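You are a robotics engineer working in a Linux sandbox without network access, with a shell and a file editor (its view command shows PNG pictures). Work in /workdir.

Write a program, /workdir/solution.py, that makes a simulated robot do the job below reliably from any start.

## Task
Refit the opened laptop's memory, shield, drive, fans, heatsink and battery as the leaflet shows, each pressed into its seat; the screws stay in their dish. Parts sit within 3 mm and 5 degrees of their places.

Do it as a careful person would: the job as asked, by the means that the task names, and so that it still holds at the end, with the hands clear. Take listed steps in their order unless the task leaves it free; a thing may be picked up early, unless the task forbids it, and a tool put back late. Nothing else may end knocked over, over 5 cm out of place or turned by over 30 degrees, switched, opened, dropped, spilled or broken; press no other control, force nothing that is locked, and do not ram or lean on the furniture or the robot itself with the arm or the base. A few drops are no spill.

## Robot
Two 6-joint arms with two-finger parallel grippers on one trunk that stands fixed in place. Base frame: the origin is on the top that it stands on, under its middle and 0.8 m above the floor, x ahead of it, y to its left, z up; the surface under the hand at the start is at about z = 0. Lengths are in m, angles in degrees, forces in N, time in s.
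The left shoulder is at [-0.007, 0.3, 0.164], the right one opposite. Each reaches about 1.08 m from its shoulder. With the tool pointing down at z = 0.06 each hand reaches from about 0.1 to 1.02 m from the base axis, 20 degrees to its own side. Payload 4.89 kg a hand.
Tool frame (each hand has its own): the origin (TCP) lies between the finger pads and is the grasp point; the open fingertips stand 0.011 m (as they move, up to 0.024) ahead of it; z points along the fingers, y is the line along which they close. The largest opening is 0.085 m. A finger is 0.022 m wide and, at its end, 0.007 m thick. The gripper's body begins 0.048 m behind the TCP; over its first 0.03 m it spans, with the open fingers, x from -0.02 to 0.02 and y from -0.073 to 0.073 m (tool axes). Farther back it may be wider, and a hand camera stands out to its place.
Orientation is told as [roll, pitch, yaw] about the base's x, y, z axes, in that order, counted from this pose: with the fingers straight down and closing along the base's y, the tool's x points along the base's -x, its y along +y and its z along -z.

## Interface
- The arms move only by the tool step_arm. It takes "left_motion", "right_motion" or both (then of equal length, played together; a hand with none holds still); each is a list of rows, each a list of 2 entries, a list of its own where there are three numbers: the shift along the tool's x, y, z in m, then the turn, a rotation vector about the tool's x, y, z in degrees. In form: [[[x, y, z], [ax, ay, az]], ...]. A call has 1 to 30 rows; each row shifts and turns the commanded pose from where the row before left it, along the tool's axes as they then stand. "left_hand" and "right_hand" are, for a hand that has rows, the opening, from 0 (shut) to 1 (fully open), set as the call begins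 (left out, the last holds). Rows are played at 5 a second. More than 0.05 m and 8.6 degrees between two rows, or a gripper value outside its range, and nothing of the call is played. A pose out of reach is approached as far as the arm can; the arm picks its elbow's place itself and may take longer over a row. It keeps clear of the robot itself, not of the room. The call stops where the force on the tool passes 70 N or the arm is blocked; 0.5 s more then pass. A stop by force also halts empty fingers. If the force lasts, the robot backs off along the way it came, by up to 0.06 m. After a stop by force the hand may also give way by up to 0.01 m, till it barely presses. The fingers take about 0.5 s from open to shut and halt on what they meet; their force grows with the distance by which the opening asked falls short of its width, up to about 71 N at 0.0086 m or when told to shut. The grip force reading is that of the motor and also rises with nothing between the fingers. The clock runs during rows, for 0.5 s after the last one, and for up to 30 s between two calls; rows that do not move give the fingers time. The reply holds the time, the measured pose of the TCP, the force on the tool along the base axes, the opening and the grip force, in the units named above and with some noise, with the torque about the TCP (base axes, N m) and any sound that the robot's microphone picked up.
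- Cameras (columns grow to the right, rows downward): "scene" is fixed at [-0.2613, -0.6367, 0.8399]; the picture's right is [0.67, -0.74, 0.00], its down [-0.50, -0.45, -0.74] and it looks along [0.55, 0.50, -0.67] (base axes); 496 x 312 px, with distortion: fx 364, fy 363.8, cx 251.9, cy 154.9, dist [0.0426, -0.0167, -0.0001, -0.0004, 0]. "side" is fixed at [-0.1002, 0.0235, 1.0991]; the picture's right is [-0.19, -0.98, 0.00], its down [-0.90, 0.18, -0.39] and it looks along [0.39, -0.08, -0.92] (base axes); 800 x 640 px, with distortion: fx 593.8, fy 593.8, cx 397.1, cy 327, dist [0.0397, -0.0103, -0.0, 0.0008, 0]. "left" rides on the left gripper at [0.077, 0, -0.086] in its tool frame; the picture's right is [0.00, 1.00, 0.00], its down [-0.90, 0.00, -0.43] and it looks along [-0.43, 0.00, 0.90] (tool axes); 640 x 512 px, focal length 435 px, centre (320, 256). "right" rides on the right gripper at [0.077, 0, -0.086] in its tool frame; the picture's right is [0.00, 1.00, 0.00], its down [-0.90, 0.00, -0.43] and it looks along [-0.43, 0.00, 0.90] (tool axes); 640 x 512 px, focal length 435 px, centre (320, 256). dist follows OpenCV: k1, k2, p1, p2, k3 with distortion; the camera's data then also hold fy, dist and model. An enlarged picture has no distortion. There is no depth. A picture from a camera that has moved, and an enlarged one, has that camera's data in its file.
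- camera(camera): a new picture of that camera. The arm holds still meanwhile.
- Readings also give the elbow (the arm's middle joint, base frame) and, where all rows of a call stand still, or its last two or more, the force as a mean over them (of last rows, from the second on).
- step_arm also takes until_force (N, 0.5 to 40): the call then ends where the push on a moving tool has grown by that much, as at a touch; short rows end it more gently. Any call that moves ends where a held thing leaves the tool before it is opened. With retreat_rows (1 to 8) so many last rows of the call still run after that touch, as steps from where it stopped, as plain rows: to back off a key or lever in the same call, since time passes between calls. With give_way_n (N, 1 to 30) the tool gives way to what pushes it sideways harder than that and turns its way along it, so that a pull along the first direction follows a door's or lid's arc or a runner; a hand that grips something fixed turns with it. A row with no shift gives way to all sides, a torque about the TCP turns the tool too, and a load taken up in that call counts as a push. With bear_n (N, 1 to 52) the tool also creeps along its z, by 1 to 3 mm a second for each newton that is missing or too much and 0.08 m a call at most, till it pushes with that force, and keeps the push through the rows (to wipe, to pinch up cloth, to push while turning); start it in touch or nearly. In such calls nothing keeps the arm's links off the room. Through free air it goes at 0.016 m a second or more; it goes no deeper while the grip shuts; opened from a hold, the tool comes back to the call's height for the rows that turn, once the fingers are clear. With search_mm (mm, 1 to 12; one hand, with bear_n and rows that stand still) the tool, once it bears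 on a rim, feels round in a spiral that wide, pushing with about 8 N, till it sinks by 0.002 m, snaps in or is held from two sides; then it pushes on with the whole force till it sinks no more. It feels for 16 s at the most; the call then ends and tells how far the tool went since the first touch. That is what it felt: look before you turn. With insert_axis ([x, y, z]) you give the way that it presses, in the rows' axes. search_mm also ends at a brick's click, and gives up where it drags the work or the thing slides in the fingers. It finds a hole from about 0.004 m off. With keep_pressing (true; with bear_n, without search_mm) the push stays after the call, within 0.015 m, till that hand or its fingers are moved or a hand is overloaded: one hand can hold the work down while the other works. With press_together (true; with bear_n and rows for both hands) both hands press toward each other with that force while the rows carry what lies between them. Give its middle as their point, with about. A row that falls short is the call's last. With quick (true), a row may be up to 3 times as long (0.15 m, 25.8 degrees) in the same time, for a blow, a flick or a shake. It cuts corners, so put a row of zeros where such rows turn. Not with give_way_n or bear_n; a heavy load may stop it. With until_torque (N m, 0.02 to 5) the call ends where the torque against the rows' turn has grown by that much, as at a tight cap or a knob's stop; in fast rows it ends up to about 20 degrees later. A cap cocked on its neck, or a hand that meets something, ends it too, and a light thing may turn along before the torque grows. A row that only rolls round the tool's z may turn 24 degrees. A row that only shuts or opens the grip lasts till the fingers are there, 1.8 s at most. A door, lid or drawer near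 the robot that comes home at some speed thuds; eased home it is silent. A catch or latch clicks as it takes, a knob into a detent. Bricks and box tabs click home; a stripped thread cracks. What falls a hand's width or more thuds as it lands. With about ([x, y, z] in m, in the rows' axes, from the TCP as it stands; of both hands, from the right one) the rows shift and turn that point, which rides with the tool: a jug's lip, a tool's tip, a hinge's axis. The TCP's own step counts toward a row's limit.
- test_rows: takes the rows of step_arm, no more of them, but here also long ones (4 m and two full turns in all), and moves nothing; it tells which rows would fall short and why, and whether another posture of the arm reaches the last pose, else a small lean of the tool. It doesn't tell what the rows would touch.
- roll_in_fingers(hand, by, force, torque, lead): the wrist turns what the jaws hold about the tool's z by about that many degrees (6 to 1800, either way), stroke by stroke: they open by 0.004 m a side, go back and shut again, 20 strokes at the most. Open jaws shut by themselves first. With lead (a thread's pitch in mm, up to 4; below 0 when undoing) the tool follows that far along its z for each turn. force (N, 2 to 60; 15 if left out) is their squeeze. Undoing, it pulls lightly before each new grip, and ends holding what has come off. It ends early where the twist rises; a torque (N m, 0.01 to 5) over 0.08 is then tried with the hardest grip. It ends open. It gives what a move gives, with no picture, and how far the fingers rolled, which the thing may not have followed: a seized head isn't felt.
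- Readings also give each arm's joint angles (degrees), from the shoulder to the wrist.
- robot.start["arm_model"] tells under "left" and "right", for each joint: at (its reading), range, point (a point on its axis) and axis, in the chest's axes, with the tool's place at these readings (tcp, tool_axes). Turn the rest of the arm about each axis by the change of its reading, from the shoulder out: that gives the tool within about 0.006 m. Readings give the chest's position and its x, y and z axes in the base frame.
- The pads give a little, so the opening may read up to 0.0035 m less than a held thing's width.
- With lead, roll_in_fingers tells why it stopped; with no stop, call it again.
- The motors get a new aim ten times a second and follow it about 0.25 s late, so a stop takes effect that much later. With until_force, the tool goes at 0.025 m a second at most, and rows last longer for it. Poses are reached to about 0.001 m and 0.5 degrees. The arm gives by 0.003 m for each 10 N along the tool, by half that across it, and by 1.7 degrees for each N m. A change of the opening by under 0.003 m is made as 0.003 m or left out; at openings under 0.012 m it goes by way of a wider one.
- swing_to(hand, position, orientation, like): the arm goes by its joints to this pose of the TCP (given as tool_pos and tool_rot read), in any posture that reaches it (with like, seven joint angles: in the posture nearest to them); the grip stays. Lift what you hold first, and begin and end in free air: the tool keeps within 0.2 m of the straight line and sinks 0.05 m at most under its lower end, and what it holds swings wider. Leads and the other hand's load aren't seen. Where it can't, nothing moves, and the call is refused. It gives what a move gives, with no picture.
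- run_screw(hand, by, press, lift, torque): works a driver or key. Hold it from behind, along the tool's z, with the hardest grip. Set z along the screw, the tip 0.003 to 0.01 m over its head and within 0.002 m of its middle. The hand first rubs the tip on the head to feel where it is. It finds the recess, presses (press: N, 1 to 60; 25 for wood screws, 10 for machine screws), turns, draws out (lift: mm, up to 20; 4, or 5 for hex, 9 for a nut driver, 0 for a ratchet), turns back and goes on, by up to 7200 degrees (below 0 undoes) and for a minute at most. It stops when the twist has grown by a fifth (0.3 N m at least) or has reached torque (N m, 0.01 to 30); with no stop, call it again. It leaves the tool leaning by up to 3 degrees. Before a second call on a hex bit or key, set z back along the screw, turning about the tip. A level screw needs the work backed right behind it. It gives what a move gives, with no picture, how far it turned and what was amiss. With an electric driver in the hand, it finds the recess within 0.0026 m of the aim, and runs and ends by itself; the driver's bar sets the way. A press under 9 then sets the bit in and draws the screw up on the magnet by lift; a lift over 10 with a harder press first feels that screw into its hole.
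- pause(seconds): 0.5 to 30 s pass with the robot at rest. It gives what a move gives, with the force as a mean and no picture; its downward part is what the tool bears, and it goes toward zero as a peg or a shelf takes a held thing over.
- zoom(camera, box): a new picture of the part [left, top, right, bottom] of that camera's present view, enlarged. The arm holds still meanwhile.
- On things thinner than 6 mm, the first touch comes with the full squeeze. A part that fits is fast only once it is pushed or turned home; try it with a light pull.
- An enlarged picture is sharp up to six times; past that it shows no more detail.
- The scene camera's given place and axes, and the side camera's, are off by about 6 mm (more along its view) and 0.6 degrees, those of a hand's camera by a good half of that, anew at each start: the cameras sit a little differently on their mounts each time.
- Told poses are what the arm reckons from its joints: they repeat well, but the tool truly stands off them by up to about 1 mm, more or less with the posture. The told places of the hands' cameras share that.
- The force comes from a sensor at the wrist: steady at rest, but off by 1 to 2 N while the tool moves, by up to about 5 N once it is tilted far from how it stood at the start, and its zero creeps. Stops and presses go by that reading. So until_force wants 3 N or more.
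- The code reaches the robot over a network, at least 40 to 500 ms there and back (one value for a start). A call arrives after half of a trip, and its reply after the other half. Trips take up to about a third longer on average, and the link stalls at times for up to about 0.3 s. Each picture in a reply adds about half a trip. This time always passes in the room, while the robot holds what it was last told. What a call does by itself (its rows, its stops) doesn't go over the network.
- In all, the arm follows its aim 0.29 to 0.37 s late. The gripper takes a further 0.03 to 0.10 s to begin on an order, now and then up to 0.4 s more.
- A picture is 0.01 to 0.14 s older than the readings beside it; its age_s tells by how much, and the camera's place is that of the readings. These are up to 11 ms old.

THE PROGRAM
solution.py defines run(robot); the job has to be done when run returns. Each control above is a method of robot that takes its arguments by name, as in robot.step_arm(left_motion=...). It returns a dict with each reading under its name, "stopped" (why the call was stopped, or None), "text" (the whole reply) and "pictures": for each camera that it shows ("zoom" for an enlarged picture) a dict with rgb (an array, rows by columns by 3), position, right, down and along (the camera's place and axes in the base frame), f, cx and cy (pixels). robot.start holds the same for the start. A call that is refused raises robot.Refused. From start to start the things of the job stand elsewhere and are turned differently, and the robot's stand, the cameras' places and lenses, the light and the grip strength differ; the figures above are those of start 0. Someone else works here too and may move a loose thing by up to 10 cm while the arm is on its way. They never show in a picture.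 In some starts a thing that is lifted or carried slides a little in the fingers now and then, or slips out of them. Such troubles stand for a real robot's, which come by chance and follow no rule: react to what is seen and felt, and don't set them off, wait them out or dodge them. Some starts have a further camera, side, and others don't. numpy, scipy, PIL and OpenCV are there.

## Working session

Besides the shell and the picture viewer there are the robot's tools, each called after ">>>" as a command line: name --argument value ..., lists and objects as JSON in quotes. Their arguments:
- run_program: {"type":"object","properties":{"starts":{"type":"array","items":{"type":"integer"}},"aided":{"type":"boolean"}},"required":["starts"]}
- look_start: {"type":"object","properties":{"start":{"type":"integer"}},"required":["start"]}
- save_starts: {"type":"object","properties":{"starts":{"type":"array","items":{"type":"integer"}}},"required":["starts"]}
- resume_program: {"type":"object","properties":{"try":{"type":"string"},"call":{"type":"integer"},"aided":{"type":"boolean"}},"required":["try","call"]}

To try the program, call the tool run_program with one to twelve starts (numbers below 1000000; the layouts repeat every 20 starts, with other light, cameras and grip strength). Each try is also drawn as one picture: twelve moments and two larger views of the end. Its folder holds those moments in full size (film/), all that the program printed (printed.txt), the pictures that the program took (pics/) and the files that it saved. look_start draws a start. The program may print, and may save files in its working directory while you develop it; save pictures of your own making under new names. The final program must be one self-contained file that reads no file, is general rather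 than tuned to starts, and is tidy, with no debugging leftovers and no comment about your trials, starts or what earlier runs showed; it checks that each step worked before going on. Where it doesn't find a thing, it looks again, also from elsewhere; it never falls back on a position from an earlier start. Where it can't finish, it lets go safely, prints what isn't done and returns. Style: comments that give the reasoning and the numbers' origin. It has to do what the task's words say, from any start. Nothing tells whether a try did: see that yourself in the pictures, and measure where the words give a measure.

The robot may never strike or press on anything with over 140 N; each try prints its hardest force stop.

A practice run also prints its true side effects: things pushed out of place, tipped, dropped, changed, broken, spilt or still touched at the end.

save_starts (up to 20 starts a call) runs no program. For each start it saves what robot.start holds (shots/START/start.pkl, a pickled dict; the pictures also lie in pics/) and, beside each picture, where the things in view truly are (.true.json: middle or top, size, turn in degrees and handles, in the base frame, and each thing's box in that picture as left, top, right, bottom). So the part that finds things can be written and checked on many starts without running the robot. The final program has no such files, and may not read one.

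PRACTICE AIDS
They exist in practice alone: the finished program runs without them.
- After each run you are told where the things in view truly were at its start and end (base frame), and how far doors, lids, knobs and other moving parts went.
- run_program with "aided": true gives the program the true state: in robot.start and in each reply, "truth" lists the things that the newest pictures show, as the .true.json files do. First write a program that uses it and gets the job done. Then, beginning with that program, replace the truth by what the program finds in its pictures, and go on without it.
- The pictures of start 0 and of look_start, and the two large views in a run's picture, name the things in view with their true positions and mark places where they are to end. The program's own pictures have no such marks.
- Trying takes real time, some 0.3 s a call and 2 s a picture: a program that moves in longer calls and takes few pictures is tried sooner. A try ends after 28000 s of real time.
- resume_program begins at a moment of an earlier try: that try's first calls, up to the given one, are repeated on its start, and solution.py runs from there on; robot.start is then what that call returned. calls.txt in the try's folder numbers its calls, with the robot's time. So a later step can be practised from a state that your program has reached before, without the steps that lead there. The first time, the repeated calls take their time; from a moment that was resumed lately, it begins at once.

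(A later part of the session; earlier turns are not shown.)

```bash
cd /workdir && wc -l src/*.py && cat src/a_head.py && cat src/d_arm.py
```

```text
   78 src/a_head.py
   45 src/b_draw0.py
  106 src/b_draw1.py
  174 src/c_vision.py
  230 src/d_arm.py
  480 src/e_job.py
  165 src/m0.py
  168 src/z_dev.py
 1446 total
import contextlib
import itertools
import re

import cv2
import numpy as np
from scipy import fft
from scipy.optimize import least_squares
from scipy.spatial.transform import Rotation

MM = 0.001
UP = np.array([0., 0., 1.])


class Trouble(Exception):
    """A step did not work; the message says how."""


class Slip(Trouble):
    """The robot ended a move because what it held seemed to leave the fingers."""


# ---------------------------------------------------------------- poses (4 x 4, metres, degrees)

def frame(position=(0, 0, 0), turn=(0, 0, 0)):
    """The pose with this origin, turned by this rotation vector."""
    pose = np.eye(4)
    pose[:3, :3] = Rotation.from_rotvec(turn, degrees=True).as_matrix()
    pose[:3, 3] = position
    return pose


def level(position, yaw=0.):
    return frame(position, UP * yaw)


def leaning(position, yaw, lean, roll=0.):
    """A pose from the angles in which the robot tells its tool's orientation."""
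    return frame(position, Rotation.from_euler('xyz', [roll, lean, yaw], degrees=True).as_rotvec(degrees=True))


def raised(pose, height):
    return frame(UP * height) @ pose


def inverse(pose):
    return np.linalg.inv(pose)


def carry(pose, points):
    return np.asarray(points, float) @ pose[:3, :3].T + pose[:3, 3]


def turn_of(pose):
    return Rotation.from_matrix(pose[:3, :3]).as_rotvec(degrees=True)


def yaw_of(pose):
    return np.degrees(np.arctan2(pose[1, 0], pose[0, 0]))


def tilt_of(pose):
    return np.degrees(np.arccos(min(1., pose[2, 2])))


def flat(pose):
    return level(pose[:3, 3], yaw_of(pose))


def wrap(angle):
    return (angle + 180) % 360 - 180


def tip_ahead(width):
    """How far the fingertips stand ahead of the TCP: they swing on 55 mm links (24 mm shut, 11 mm open)."""
    return np.sqrt(0.055 ** 2 - (width / 2 - 0.006) ** 2) - 0.0307


# ---------------------------------------------------------------- the arms
# A hand's frame is its tool frame turned half round y: z points up the fingers, and yaw 0, lean 0 is straight down.

TO_TOOL = np.array([-1, 1, -1])
STILL = [[0, 0, 0], [0, 0, 0]]
OPEN, FINGER = 0.085, 0.022  # the widest opening, and a finger's breadth
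TOUCH = 3.5  # N, just over the force reading's error in motion
CAMERA = np.array([-0.077, 0, 0.086])  # the hand camera's place in the hand's frame
UPPER_ARM, FOREARM = 0.425, 0.392  # from the arm model
SHORTEST, LONGEST = 0.166, 0.79  # from shoulder to wrist: the elbow folds to 164 degrees, and is not to be stretched
BERTH = 0.1  # the robot keeps a hand's camera and knuckles this far from the middle of a column or shoulder
PARKED = 165  # heading of the idle arm: 5 degrees short of its stop, with its shoulder turned away from the bench
# A shelf hangs over the bench from this x and z on; the wrist's joints are 0.06 m thick round their middles.
SHELF, ROOM = np.array([0.5, 0.48]), 0.08
CLEAR = 0.09  # TCP height at which the empty fingers pass over everything on the bench


class Link:
    """The line to the robot: its latest readings, and every sound so far."""

    def __init__(self, robot):
        self.robot, self.now, self.sounds = robot, robot.start, []

    def call(self, name, **arguments):
        try:
            reply = getattr(self.robot, name)(**arguments)
        except self.robot.Refused as refusal:
            raise Trouble(f'{name} was refused: {refusal}') from refusal
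        self.now = {**self.now, **reply}
        for text in reply['text'].splitlines():
            if text.startswith('heard'):
                self.sounds += re.findall('snap|pop', text)
        return reply


class Arm:
    def __init__(self, link, name):
        self.link, self.name = link, name
        self.side = 1 if name == 'left' else -1
        start = link.robot.start
        bases = {hand: np.add(start['chest position'], model['point'][0]) for hand, model in start['arm_model'].items()}
        self.base, self.other_base = bases[name], bases['right' if name == 'left' else 'left']
        self.mount, self.calibrated = np.eye(4), False

    def read(self, what):
        return self.link.now[f'{self.name}_{what}']

    @property
    def pose(self):
        return leaning(self.read('tool_pos'), *self.read('tool_rot')[::-1])

    @property
    def width(self):
        return self.read('grip_width')

    @property
    def tip(self):
        return carry(self.pose, -UP * tip_ahead(self.width))

    def look(self):
        picture = self.link.call('camera', camera=self.name)['pictures'][self.name]
        return View(picture, self.mount, self.pose, self.width)

    def posture(self, pose):
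        """What a pose needs: the heading of the arm's plane, the span from shoulder to wrist, and room by the shelf.

        From the arm model: the wrist is 0.242 m up the hand, 0.134 m beside the arm's plane, on a 0.1 m link.
        """
        wrist = carry(pose, UP * 0.242) - self.base
        heading = np.arctan2(wrist[1], wrist[0]) + self.side * np.arcsin(min(1, 0.134 / np.hypot(*wrist[:2])))
        ahead = np.array([np.cos(heading), np.sin(heading), 0])
        link = np.cross(np.cross(UP, ahead), pose[:3, 2])
        bend = wrist - 0.1 * link / np.linalg.norm(link)
        reach = ahead * (bend @ ahead) + UP * bend[2]
        span = np.linalg.norm(reach)
        along = np.clip((UPPER_ARM ** 2 - FOREARM ** 2 + span ** 2) / (2 * span), 0, UPPER_ARM)
        elbow = (along * reach + np.sqrt(UPPER_ARM ** 2 - along ** 2) * np.cross(reach, np.cross(UP, ahead))) / span
        joints = self.base + np.vstack([wrist, bend, np.linspace(elbow, reach, 7)])
        room = np.linalg.norm(np.maximum(SHELF - joints[:, ::2], 0), axis=1).min()
        return np.degrees(heading), span if bend @ ahead > 0.05 else 0., room

    def crowded(self, pose, width):
        """The base of the arm whose column or shoulder, 0.138 m to its side, the hand would come too close to."""
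        hand = carry(pose, [CAMERA, (0, 0.03 + width / 2, 0.05), (0, -0.03 - width / 2, 0.05)])
        for base, bearing in ((self.base, self.posture(pose)[0] - 90 * self.side),
                              (self.other_base, (90 - PARKED) * self.side)):
            body = np.linspace([base, base], [base * [1, 1, 0], carry(level(base, bearing), (0.138, 0, 0))], 8)
            if np.linalg.norm(hand[:, None] - body.reshape(-1, 3), axis=2).min() < BERTH:
                return base

    def reaches(self, pose, width=OPEN):
        heading, span, room = self.posture(pose)
        return (SHORTEST + 0.004 < span < LONGEST and abs(wrap(yaw_of(pose) - heading)) < 165 and room > ROOM + 0.004
                and self.crowded(pose, width + 0.006) is None)

    def unwound(self, pose):
        """Position, yaw, lean and roll, with the yaw counted as the last joint has to turn for it."""
        roll, lean, yaw = Rotation.from_matrix(pose[:3, :3]).as_euler('xyz', degrees=True)
        heading = self.posture(pose)[0]
        return np.r_[pose[:3, 3], heading + wrap(yaw - heading), lean, roll]

    def rows(self, rows, width=None, **options):
        """Plays the rows; gives why the robot stopped them, or None."""
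        if width is not None:
            options[f'{self.name}_hand'] = float(np.clip(width / OPEN, 0, 1))
        for first in range(0, len(rows), 30):
            stopped = self.link.call('step_arm', **{f'{self.name}_motion': rows[first:first + 30]}, **options)['stopped']
            if stopped:
                return stopped

    def row(self, shift, turn=(0, 0, 0)):
        """The row for a shift and a turn along the base's axes."""
        return [(TO_TOOL * (np.asarray(step) @ self.pose[:3, :3])).tolist() for step in (shift, turn)]

    def follow(self, poses, width=None, **options):
        start = self.pose
        steps = [inverse(a) @ b for a, b in zip([start] + poses, poses)]
        rows = [[(TO_TOOL * step[:3, 3]).tolist(), (TO_TOOL * turn_of(step)).tolist()] for step in steps]
        stopped = self.rows(rows + [STILL], width, **options) or ''
        # Out of reach the arm falls short without a word, so its arrival is checked.
        if np.linalg.norm((self.pose - poses[-1])[:3, 3]) < 0.005:
            return
        if 'left the tool' in stopped:
            raise Slip('the load shifted')
        if stopped:
            back = (start - self.pose)[:3, 3]
            self.shift(back * min(1, 0.03 / (np.linalg.norm(back) + MM)))
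        raise Trouble(f'the {self.name} hand did not arrive: {stopped or "out of reach"}')

    def ease(self, pose, width):
        """Shifts a pose, a millimetre at a time, until the shelf, the robot's body and the arm's length allow it."""
        for _ in range(300):
            _, span, room = self.posture(pose)
            base = self.base if span < SHORTEST else self.crowded(pose, width)
            if room < ROOM:
                way = np.array([-1., 0, -1])
            elif base is not None:
                way = (pose[:3, 3] - base) * [1, 1, 0]
            elif span > LONGEST + 0.015:
                way = (self.base - pose[:3, 3]) * [1, 1, 0]
            else:
                break
            pose = frame(MM * way / np.linalg.norm(way)) @ pose
        return pose

    def move(self, goal, width=None, stride=0.03, **options):
        """A move that is as straight as the arm allows."""
        start, end = self.unwound(self.pose), self.unwound(goal)
        count = max(np.linalg.norm((end - start)[:3]) / stride, np.linalg.norm((end - start)[3:]) / (200 * stride))
        steps = np.linspace(start, end, int(count) + 2)[1:]
        self.follow([self.ease(leaning(step[:3], *step[3:]), width or self.width) for step in steps], width, **options)

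    def travel(self, goal, height, width=None, stride=0.03):
        """Up, across with the TCP at least this high, and down; the fingers change their opening up there."""
        for pose in self.pose, goal:
            if pose[2, 3] < height - 0.005:
                self.move(raised(pose, height - pose[2, 3]), width if pose is goal else None, stride)
        self.move(goal, width, stride)

    def settle(self, goal):
        """The last millimetres: the arm takes aims in whole millimetres and half degrees, so only those are asked."""
        for _ in range(4):
            shift = np.round((goal - self.pose)[:3, 3] / (1.05 * MM)) * MM
            turn = np.round(turn_of(goal @ inverse(self.pose)) / 0.55) * 0.5
            if not (shift.any() or turn.any()):
                return
            self.rows([self.row(shift, turn), STILL])

    def descend(self, goal):
        """To a pose close over something: in line with it first, then down, and no farther than a touch."""
        above = raised(goal, self.pose[2, 3] - goal[2, 3])
        if np.linalg.norm((above - self.pose)[:2, 3]) > 0.002 or np.linalg.norm(turn_of(above @ inverse(self.pose))) > 1:
            self.move(above, stride=0.006)
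        if not self.lower(self.pose[2, 3] - goal[2, 3], 0.003):
            self.settle(goal)

    def shift(self, way, stride=0.01, width=None, **options):
        count = int(np.linalg.norm(way) / stride) + 1
        return self.rows([self.row(np.divide(way, count))] * count, width, **options)

    def lower(self, depth, stride=0.001):
        """Straight down by whole millimetres; gives whether it touched something on the way."""
        return depth > 0.5 * MM and bool(self.shift(-UP * round(depth, 3), stride, until_force=TOUCH))

    def bearing(self, force):
        """The options with which rows keep up a downward push."""
        return {'bear_n': force, 'insert_axis': self.row(-UP)[0]}

    def push(self, force):
        """Under load the arm spreads outward with 0.3 of the force; giving way keeps that from dragging the work."""
        self.rows([STILL] * 8, give_way_n=2, **self.bearing(force))

    def fingers(self, width):
        self.rows([STILL] * 3, width)

    def around(self, radius, bearing, height=0.28):
        return level(carry(level(self.base * [1, 1, 0], bearing), (radius, 0, height)), bearing)

    def swing(self, bearing):
        """Round its own base on a tight circle, which stays in front of the shelf and above the bench's things."""
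        start = np.degrees(np.arctan2(*(self.pose[:2, 3] - self.base[:2])[::-1]))
        height = max(self.pose[2, 3], 0.12)
        self.travel(self.around(0.3, start, height), height, OPEN)
        self.move(self.around(0.3, start))
        self.follow([self.around(0.3, step) for step in np.linspace(start, bearing, int(abs(bearing - start) / 7) + 2)[1:]])

    def park(self):
        """Out to its side, so that the other arm can work right up to this one's base."""
        self.swing(125 * self.side)
        self.move(self.around(0.45, (PARKED - 17) * self.side))  # at this radius the arm heads 17 degrees farther round

    def unpark(self):
        self.move(self.around(0.3, 125 * self.side))
        self.swing(0)

    def draw_back(self):
        """Away from the shelf, level, and outward so that the hands do not meet."""
        back = self.pose[0, 3] - 0.32
        if back > 0:
            self.shift(np.array([-back, 0.4 * back * self.side, 0]), 0.03)

    def lookouts(self, point, distance, yaws, leans):
        """The poses in reach from which the point shows above the fingers."""
        poses = [leaning((0, 0, 0), yaw, lean) for lean in leans for yaw in yaws]
        for pose in poses:
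            # The upper middle of the picture lies 14 degrees ahead of the fingers' direction.
            pose[:3, 3] = point - carry(pose, CAMERA + distance * np.array([0.24, 0, -0.97]))
        return [pose for pose in poses if self.reaches(pose)]
```

```bash
cd /workdir && sed -n 1,430p src/e_job.py
```

```text
# ---------------------------------------------------------------- the parts
# Outlines alone fit look-alikes too (a blue module, a black drive, the shield's own bed), and fit either way round.
# These tests tell them apart; each ratio lies between what the thing itself gives and what they give.

def green_board(colours):
    red, green, blue = np.median(colours(-10, -6, -25, 25), 0)
    return green > 1.1 * max(red, blue)


def teal_with_contacts(colours):
    red, green, blue = np.median(colours(-4, 4, -25, 25), 0)
    return min(green, blue) > 1.3 * red and np.median(colours(-8, 8, 38.3, 38.8)[:, 0]) > 1.5 * red


def plain_with_mark(colours):
    lid = colours(-16, -2, -30, 30).mean(1)
    mark, around = colours(3, 7, -8.5, -5.5), colours(-1, 11, -13, -1)
    return lid.std() < 0.15 * lid.mean() and np.median(mark) < 0.95 * np.median(around)


def brown_plate(colours):
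    plate, hub = np.median(colours(-42, -28, -12, 12), 0), np.median(colours(-7, 7, -7, 7), 0)
    return plate[0] / plate[2] > 1.17 * hub[0] / hub[2]  # against the grey hub, which shares the light's colour


def black_plate(colours):
    return not brown_plate(colours)


def dark_with_label(colours):
    body = [np.median(colours(-25, 25, y, y + 5)) for y in (-139, -90, 134)]  # beyond and before the label, other end
    return np.median(colours(-12, 12, -127, -97)) > 2 * max(body)


class Part:
    """Lengths are given in mm.

    seat: x, y, z and yaw of the part in the laptop, once it has snapped in. grip: x, y and yaw of the hand on it.
    width: between the pads there. squeeze: how much narrower the jaws are asked to be, at about 7 N a millimetre.
    release: the height over the seat at which the fingertips are just clear of what stands beside it.
    middle: where to push it home. ends: what has to be tucked in before. beside: the parts that it can lever out.
    carry: the height of its top on the way. slides: near its seat there is no room to grip it again.
    """

    def __init__(self, name, drawing, test, seat, grip, width, release, middle=(0, 0, 0), ends=(), beside=(),
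                 squeeze=2.8, carry=52, slides=False):
        self.name, self.drawing, self.test, self.beside, self.slides = name, drawing, test, beside, slides
        self.seat = level(np.multiply(seat[:3], MM), seat[3])
        self.grip = level((grip[0] * MM, grip[1] * MM, -OVERLAP), grip[2])
        self.width, self.squeeze, self.release, self.carry = np.multiply((width, squeeze, release, carry), MM)
        self.middle, self.ends = np.multiply(middle, MM), np.multiply(ends, MM)

    def miss(self, offset):
        """How far an offset from its seat puts its worst corner aside."""
        return np.linalg.norm((carry(offset, self.drawing.outline) - self.drawing.outline)[:, :2], axis=1).max()

    def hold(self, turn, lean):
        """The hand's pose in the part's frame, turned half round or not, and leaning about the closing line."""
        # A leaning finger reaches down with one corner; the strip of pad that meets the part is centred on the grip.
        strip = np.sign(lean) * min(FINGER, OVERLAP / np.tan(np.radians(abs(lean) or 1))) / 2
        return self.grip @ level((0, 0, 0), turn) @ frame((strip, 0, 0)) @ on_tips(lean, self.width)

    def looks_right(self, view, pose):
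        return self.test is None or self.test(lambda *patch: view.colours(pose, *patch))


def on_tips(lean, width):
    """The pose of a leaning hand whose fingertips' lowest edge is at the origin."""
    return frame(turn=(0, lean, 0)) @ frame((-np.sign(lean) * FINGER / 2, 0, tip_ahead(width)))


OVERLAP = 0.0043  # of the fingertips below a part's top: under 3 mm they slide off, and its rest is 5 mm down

FANS = [Part('brown fan', BROWN_FAN, brown_plate, (-16.2, 119.2, 14, 0.9), (-6.2, -2.7, 1.2), 69.3, 1, (-28, 0, 0)),
        Part('black fan', BLACK_FAN, black_plate, (-17.6, -115.5, 14, 0.1), (-6.2, 2.3, -1.5), 70.8, 1, (-28, 0, 0))]

# In the leaflet's order. Seats: screw holes over their bosses, the rest as the leaflet's view from above has them.
PARTS = [
    Part('memory', MEMORY, green_board, (-72.9, 29.9, 12.1, 0.2), (0, 0, 0), 67.2, 4, (2, 0, 0.9), slides=True),
    Part('drive', DRIVE, teal_with_contacts, (-111.1, -4.3, 12.8, 0.2), (0, 0, 0), 80, 5.5, (3, 0, 0), slides=True),
    Part('shield', SHIELD, plain_with_mark, (-74.9, 29.9, 14.4, 0), (0, 0, 0), 74, 2, slides=True),
    *FANS,
    # The heatsink's fins go between the fans and the side walls with only 0.3 mm to spare.
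    Part('heatsink', HEATSINK, None, (-37.9, -1.4, 14.1, 0.3), (-44.1, -86, 90.6), 16, 2.1, (12.5, 5, 0.2),
         ends=[(18, 165, 0.3), (18, -161, 0.3)], beside=FANS, squeeze=6),
    # The battery passes over an antenna lead that stands 50 mm high.
    Part('battery', BATTERY, dark_with_label, (72.8, -3.1, 14.7, 0), (0, 0, -90), 62, 6, squeeze=5, carry=68, slides=True),
]


# ---------------------------------------------------------------- finding things

LIKELY = 0.45  # share of fitting edges worth a closer look: clutter gives about 0.4, the thing itself 0.55 to 1


class Bench:
    """What is known of the laptop and the parts, and the means to look for them."""

    def __init__(self, robot):
        self.link = Link(robot)
        self.arms = [Arm(self.link, 'left'), Arm(self.link, 'right')]
        self.laptop = None
        self.places = {}  # where each part was last seen
        self.seated = {}  # where each fitted part sits in the laptop
        self.overviews = {}  # the latest picture of each strip of the bench
        self.searched = set()  # which part was sought in which picture

    def use(self, arm):
        if arm is not self.arm:
            self.arm.park()
            self.arm = arm
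            arm.unpark()

    def covers(self, laptop):
        return [(part.drawing, laptop @ pose) for part, pose in self.seated.items()]

    def look_from(self, pose):
        self.arm.travel(pose, CLEAR, OPEN)
        return self.arm.look()

    def close_views(self, point, distance):
        """Two pictures of a point, if possible from ways 20 degrees apart, which tells its height to 0.3 mm."""
        poses = self.arm.lookouts(point, distance, (-25, 25, 0, -55, 55), (4, 12, -4, 20, -12, 28, -20, -28))
        if not poses:
            return []
        eyes = [carry(pose, CAMERA) for pose in poses]
        apart = np.minimum(np.linalg.norm(eyes - eyes[0], axis=1), distance * np.radians(20))
        return [self.look_from(poses[0]), self.look_from(poses[apart.argmax()])]

    def overview(self, arm, y, x=0.3, lean=12):
        """A picture of half a metre of the bench, if that arm can take it."""
        pose = leaning((x, y, 0.3), 0, lean)
        if arm.reaches(pose):
            self.use(arm)
            self.overviews[arm, y, x, lean] = self.look_from(pose)
            yield self.overviews[arm, y, x, lean]

    def wide_views(self, last):
        """Pictures in which to search: round where a thing was last, those at hand, then the whole bench anew."""
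        at_hand = list(self.overviews.values())
        slants = (0.3, 12), (0.3, -8), (0.24, 22)  # x and lean for the bench's middle, its back and its front
        if last is not None:
            for slant in slants:
                yield from self.overview(self.arm, last[1, 3], *slant)
        yield from reversed(at_hand)
        left, right = self.arms
        strips = [(left, -0.3), (left, 0.2), (left, 0.5), (left, 0.8), (left, -0.05), (right, -0.55), (right, -0.8)]
        for slant in slants:
            for strip in sorted(strips, key=lambda strip: strip + slant in self.overviews):
                yield from self.overview(*strip, *slant)

    def spot_laptop(self, view):
        for start in view.anywhere(LAPTOP, 0, 2):
            pose, share = fit(LAPTOP, start, [view], self.covers(start), play=(0.006, 1.5), whole=0.3)
            if share > LIKELY:
                return pose

    def spot_part(self, part, view):
        if (part, view) in self.searched:
            return None
        self.searched.add((part, view))
        starts = [start @ level((0, 0, 0), turn) for start in view.anywhere(part.drawing, 0.015, 6) for turn in (0, 180)]
        found = [fit(part.drawing, start, [view], play=(0.006, 3), whole=0.8) for start in starts]
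        found = [(pose, share) for pose, share in found if share > LIKELY and part.looks_right(view, pose)]
        return max(found, key=lambda item: item[1])[0] if found else None

    def find_laptop(self):
        last = self.laptop
        if last is None or not self.calibrate(last):
            guesses = (self.spot_laptop(view) for view in self.wide_views(last))
            if not any(self.calibrate(guess) for guess in guesses if guess is not None):
                raise Trouble('the laptop is nowhere to be seen')

    def calibrate(self, guess):
        """Measures the laptop and how the camera sits on the hand: it lies flat, in one place, in every view."""
        arm, sightings = self.arm, []
        poses = [pose for yaw in (-70, 0, 70, -35, 35) for pose in
                 arm.lookouts(carry(guess, (-0.02, 0, 0.01)), 0.25, [yaw], (12, 20, 28, 4, -4, -12, -20))[:1]]
        for view in map(self.look_from, poses[:3]):
            seen, share = locate(LAPTOP, guess, [view], 0.02, 4, self.covers(guess), play=(0.005, 1))
            if share > LIKELY:
                sightings.append((view.told, inverse(view.camera) @ seen))
        if len(sightings) < 3:
            return False
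        corners = np.array([(x, y, 0.01) for x in (-0.08, 0.06) for y in (-0.1, 0.1)])

        def posed(x):
            return frame(x[:3] * MM, x[3:6]), level(guess[:3, 3] * [1, 1, 0] + x[6:9] * MM, yaw_of(guess) + x[9])

        def gaps(x):
            mount, laptop = posed(x)
            return np.ravel([carry(told @ mount @ seen, corners) - carry(laptop, corners) for told, seen in sightings])

        # The mount is good to about 4 mm and 0.4 degrees, a sighting to 0.4 mm, the bench's height to 0.2 mm.
        x = least_squares(lambda x: np.r_[gaps(x) / (0.4 * MM), x[:3] / 4, x[3:6] / 0.4, x[8] / 0.2], np.zeros(10)).x
        if abs(gaps(x)).max() > 0.002:  # it was moved between the pictures
            return False
        arm.mount[:], self.laptop = posed(x)
        arm.calibrated = True
        return True

    def sight_laptop(self, views, covers):
        pose, share = locate(LAPTOP, self.laptop, views, 0.006, 2, self.covers(self.laptop) + covers,
                             play=(0.0007, 0.15), whole=0.08)
        if share < LIKELY:
            self.arm.calibrated = False  # so that it is looked for afresh
            raise Trouble('the laptop is not where it was')
        self.laptop = pose

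    def plan(self, hold, poses, width):
        """The arm, and its hold(turn, lean), that reach a part at all these poses with the least lean; or no hold."""
        options = []
        for arm, turn in itertools.product(self.arms, (0, 180)):
            for lean in sorted(range(-32, 33, 2), key=abs):
                hands = [flat(pose) @ hold(turn, lean) for pose in poses]
                if all(arm.reaches(raised(hand, height), width) for hand in hands for height in (0, 0.035, 0.07)):
                    # With the camera on the robot's side of the hand it stays clear of the leaflet.
                    behind = sum(max(0, abs(yaw_of(hand)) - 100) for hand in hands)
                    cost = abs(lean) + 6 * (arm is not self.arm) + 0.2 * behind + 5 * (turn != 0)
                    options.append((cost, arm, hold(turn, lean)))
                    break
        return min(options, key=lambda option: option[0])[1:] if options else (self.arm, None)

    def plan_carry(self, part, pose):
        return self.plan(part.hold, [pose, self.laptop @ part.seat], part.width + 0.005)

    def employ(self, arm):
        self.use(arm)
        if not arm.calibrated:
            self.find_laptop()

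    def confirm(self, part, guess):
        """Close pictures of the place, and the part's pose in them, or None."""
        self.employ(self.plan_carry(part, guess)[0])
        views = self.close_views(guess[:3, 3], max(0.19, 1.6 * part.drawing.size))
        if views:
            pose, share = locate(part.drawing, guess, views, 0.015, 8, play=(0.006, 3))
            if share > LIKELY and any(part.looks_right(view, pose) for view in views):
                return views, pose
        return views, None

    def find(self, part):
        """Two close pictures of the part; its pose is then in places."""
        last = self.places.get(part)
        for guess in itertools.chain([last], (self.spot_part(part, view) for view in self.wide_views(last))):
            for _ in range(2):
                if guess is None:
                    break
                views, pose = self.confirm(part, guess)
                if pose is not None:
                    self.places[part] = pose
                    return views
                guess = self.spot_part(part, views[0]) if views else None  # it may lie just beside
        raise Trouble(f'the {part.name} is nowhere to be seen')


# ---------------------------------------------------------------- the job

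class Job(Bench):
    def __init__(self, robot):
        super().__init__(robot)
        self.taken = None  # the poses of the hand and of the part where it took what it now holds
        self.hushed = 0  # how many sounds had been heard when all parts in the laptop were last known to be fast

    def offset(self, part, pose):
        return inverse(self.laptop @ part.seat) @ pose

    def inspect(self, part):
        """Finds the part; gives two pictures of it, and its offset from its seat."""
        views = self.find(part)
        pose = self.places[part]
        if np.linalg.norm(self.offset(part, pose)[:3, 3]) < 0.03:
            self.sight_laptop(views, [(part.drawing, pose)])
        return views, self.offset(part, pose)

    def feel(self, part):
        if abs(self.arm.width - part.width) > 0.003 or self.arm.read('grasp_force') < 3:
            raise Trouble(f'the {part.name} is not between the fingers')

    def pick(self, part, hold, views):
        """Takes the part; gives its pose in the hand's frame."""
        arm = self.arm
        arm.travel(raised(self.places[part] @ hold, 0.024), CLEAR, min(part.width + 0.009, OPEN))
        close = arm.look()
        if fit(part.drawing, self.places[part], [close])[1] < LIKELY:
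            raise Trouble(f'the {part.name} is not where it was')
        pose = self.places[part] = locate(part.drawing, self.places[part], views + [close], 0.003, 3)[0]
        goal = (pose if tilt_of(pose) > 1.5 else flat(pose)) @ hold  # a lesser tilt may be the measurement's
        arm.move(raised(goal, 0.011), stride=0.004)
        arm.settle(raised(goal, 0.011))
        arm.lower(0.011)
        if arm.pose[2, 3] - goal[2, 3] > 0.004:
            raise Trouble(f'the fingers find no room beside the {part.name}')
        arm.fingers(part.width - part.squeeze)
        self.feel(part)
        self.taken = arm.pose, pose.copy()
        held = inverse(arm.pose) @ pose
        arm.shift(UP * 0.008, 0.002)
        self.bring(part, held, raised(pose, max(0.02, part.carry - pose[2, 3])), 0.01)
        return self.sight_held(part, held, arm.look())

    def bring(self, part, held, pose, stride):
        """Moves the held part to a pose. A jolt may be taken for its loss, so the fingers are asked before giving up."""
        for _ in range(3):
            try:
                self.arm.move(pose @ inverse(held), stride=stride)
                return
            except Slip:
                pass
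            finally:
                self.places[part] = self.arm.pose @ held
                self.feel(part)
        raise Trouble(f'the {part.name} keeps shifting in the fingers')

    def sight_held(self, part, held, view):
        self.feel(part)
        hand = self.arm.pose
        pose, share = locate(part.drawing, hand @ held, [view], 0.006, 6, play=(0.0005, 0.7), whole=0.1)
        if share < 0.35:
            raise Trouble(f'the {part.name} does not show in the hand as it was taken')
        return inverse(hand) @ pose

    def sight_both(self, part, held):
        """The part's pose in the hand, and the laptop's, from one picture, so that the arm's errors cancel."""
        view = self.arm.look()
        held = self.sight_held(part, held, view)
        self.sight_laptop([view], [(part.drawing, self.arm.pose @ held)])
        return held

    def place(self, part, held):
        arm = self.arm
        start, seat = flat(arm.pose @ held), self.laptop @ part.seat
        start[2, 3] = height = max(start[2, 3], part.carry)
        # The leaflet stands just behind the laptop: first toward the robot, and any big turn over the laptop's middle.
        stops = [frame((min(0, seat[0, 3] - start[0, 3]), 0, 0)) @ start]
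        if part.drawing.size > 0.1 and abs(wrap(yaw_of(start) - yaw_of(seat))) > 15:
            stops += [level((*self.laptop[:2, 3], height), yaw_of(pose)) for pose in (start, seat)]
        for stop in stops + [raised(seat, height - seat[2, 3])]:
            self.bring(part, held, stop, 0.02)
        held = self.sight_both(part, held)
        # The last 5 mm are straight down: from there on a long part's far end may touch.
        for height, slack, tries in (0.012, 0.002, 2), (0.005, 0.0009, 6):
            for attempt in range(tries):
                goal = raised(self.laptop @ part.seat, part.release + height) @ inverse(held)
                if attempt > 1:  # each approach leaves the arm up to 0.5 mm and 0.25 degrees off, anew
                    arm.move(raised(goal, 0.004) @ level((0, 0, 0), 2 * (-1) ** attempt))
                arm.descend(goal)
                held = self.sight_both(part, held)
                offset = self.offset(part, arm.pose @ held)
                if part.miss(offset) < slack + 0.0001 * attempt:
                    break
        if arm.lower(offset[2, 3] - part.release):
            arm.shift(UP * MM)  # fingertips that bear on something would catch on it as they open
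        self.places[part] = arm.pose @ held
        self.let_go()

    def let_go(self):
        """Opens only a little before rising: a finger that met the rim would push the loose laptop along."""
        self.taken = None
        self.arm.fingers(self.arm.width + 0.003)
        if self.arm.pose[2, 3] < CLEAR:
            self.arm.shift(UP * 0.04)

    def recover(self, part):
        """After a trouble: what is still held goes back to where it was taken, and the hand comes up empty."""
        arm = self.arm
        if self.taken is not None and arm.read('grasp_force') > 3:
            hand, self.places[part] = self.taken
            with contextlib.suppress(Trouble):
                arm.travel(raised(hand, 0.01), hand[2, 3] + 0.04, stride=0.02)
            arm.lower(arm.tip[2], 0.002)
        self.let_go()

    def height(self):
        """Of the shut fingertips' lowest edge."""
        return self.arm.tip[2] - FINGER / 2 * abs(self.arm.pose[2, 0])

    def touch(self, part, spot):
        """Sets the shut fingertips on a spot of the part's top."""
        place = level(carry(self.places[part], spot), yaw_of(self.places[part]))
        arm, hold = self.plan(lambda turn, lean: level((0, 0, 0), turn) @ on_tips(lean, 0), [place], 0)
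        if hold is None:
            raise Trouble(f'neither hand reaches the {part.name}')
        self.use(arm)
        arm.travel(raised(place @ hold, 0.02), CLEAR, 0)
        arm.descend(raised(place @ hold, 0.005))
        if not arm.lower(0.01):
            raise Trouble(f'the {part.name} is not under the fingers')

    def slide(self, part):
        """Draws the part to its seat under the fingertips, whose rubber holds better than what it lies on."""
        self.touch(part, part.middle)
        arm = self.arm
        goal = flat(self.laptop @ part.seat) @ inverse(flat(self.places[part])) @ arm.pose
        goal[2, 3] = arm.pose[2, 3]
        arm.move(goal, stride=0.003, **arm.bearing(4))
        arm.shift(UP * 0.03, 0.005)

    def snapped(self):
        """Whether the newest part has snapped in beyond doubt: a pop does not tell which part came loose."""
        return self.link.sounds[self.hushed:] == ['snap']

    def press(self, part, spot, forces):
        """Pushes harder and harder until something snaps; gives the sounds, and how high the spot stood at first."""
        sounds, before = self.link.sounds, len(self.link.sounds)
        self.touch(part, spot)
        proud = self.height() - carry(self.laptop @ part.seat, spot)[2]
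        for force in forces:
            self.arm.push(force)
            if self.snapped() or sounds[before:][-1:] == ['snap']:
                break
        # Eased off by steps: an arm that springs back all at once drags the part out of its seat again.
        for step in [step for step in (25, 10, 2) if step < force]:
            self.arm.push(step)
        self.arm.shift(UP * 0.03, 0.005)
        return sounds[before:], proud

    def push_home(self, part):
        """Gives whether the part is fast: it was heard to snap, or it is down and takes the full push in silence."""
        for _ in range(3):
            sounds, proud = self.press(part, part.middle, (10, 25, 50))  # push fits take up to 45 N
            if self.snapped() or not sounds:
                return self.snapped() or proud < 1.15 * MM  # what has caught on an edge stands 2 mm proud
        return False

    def fasten(self, part, force):
        """Presses the part in, and again those beside it if there was a pop; gives whether all of them are fast."""
        for end in part.ends:
            self.press(part, end, [force])
```

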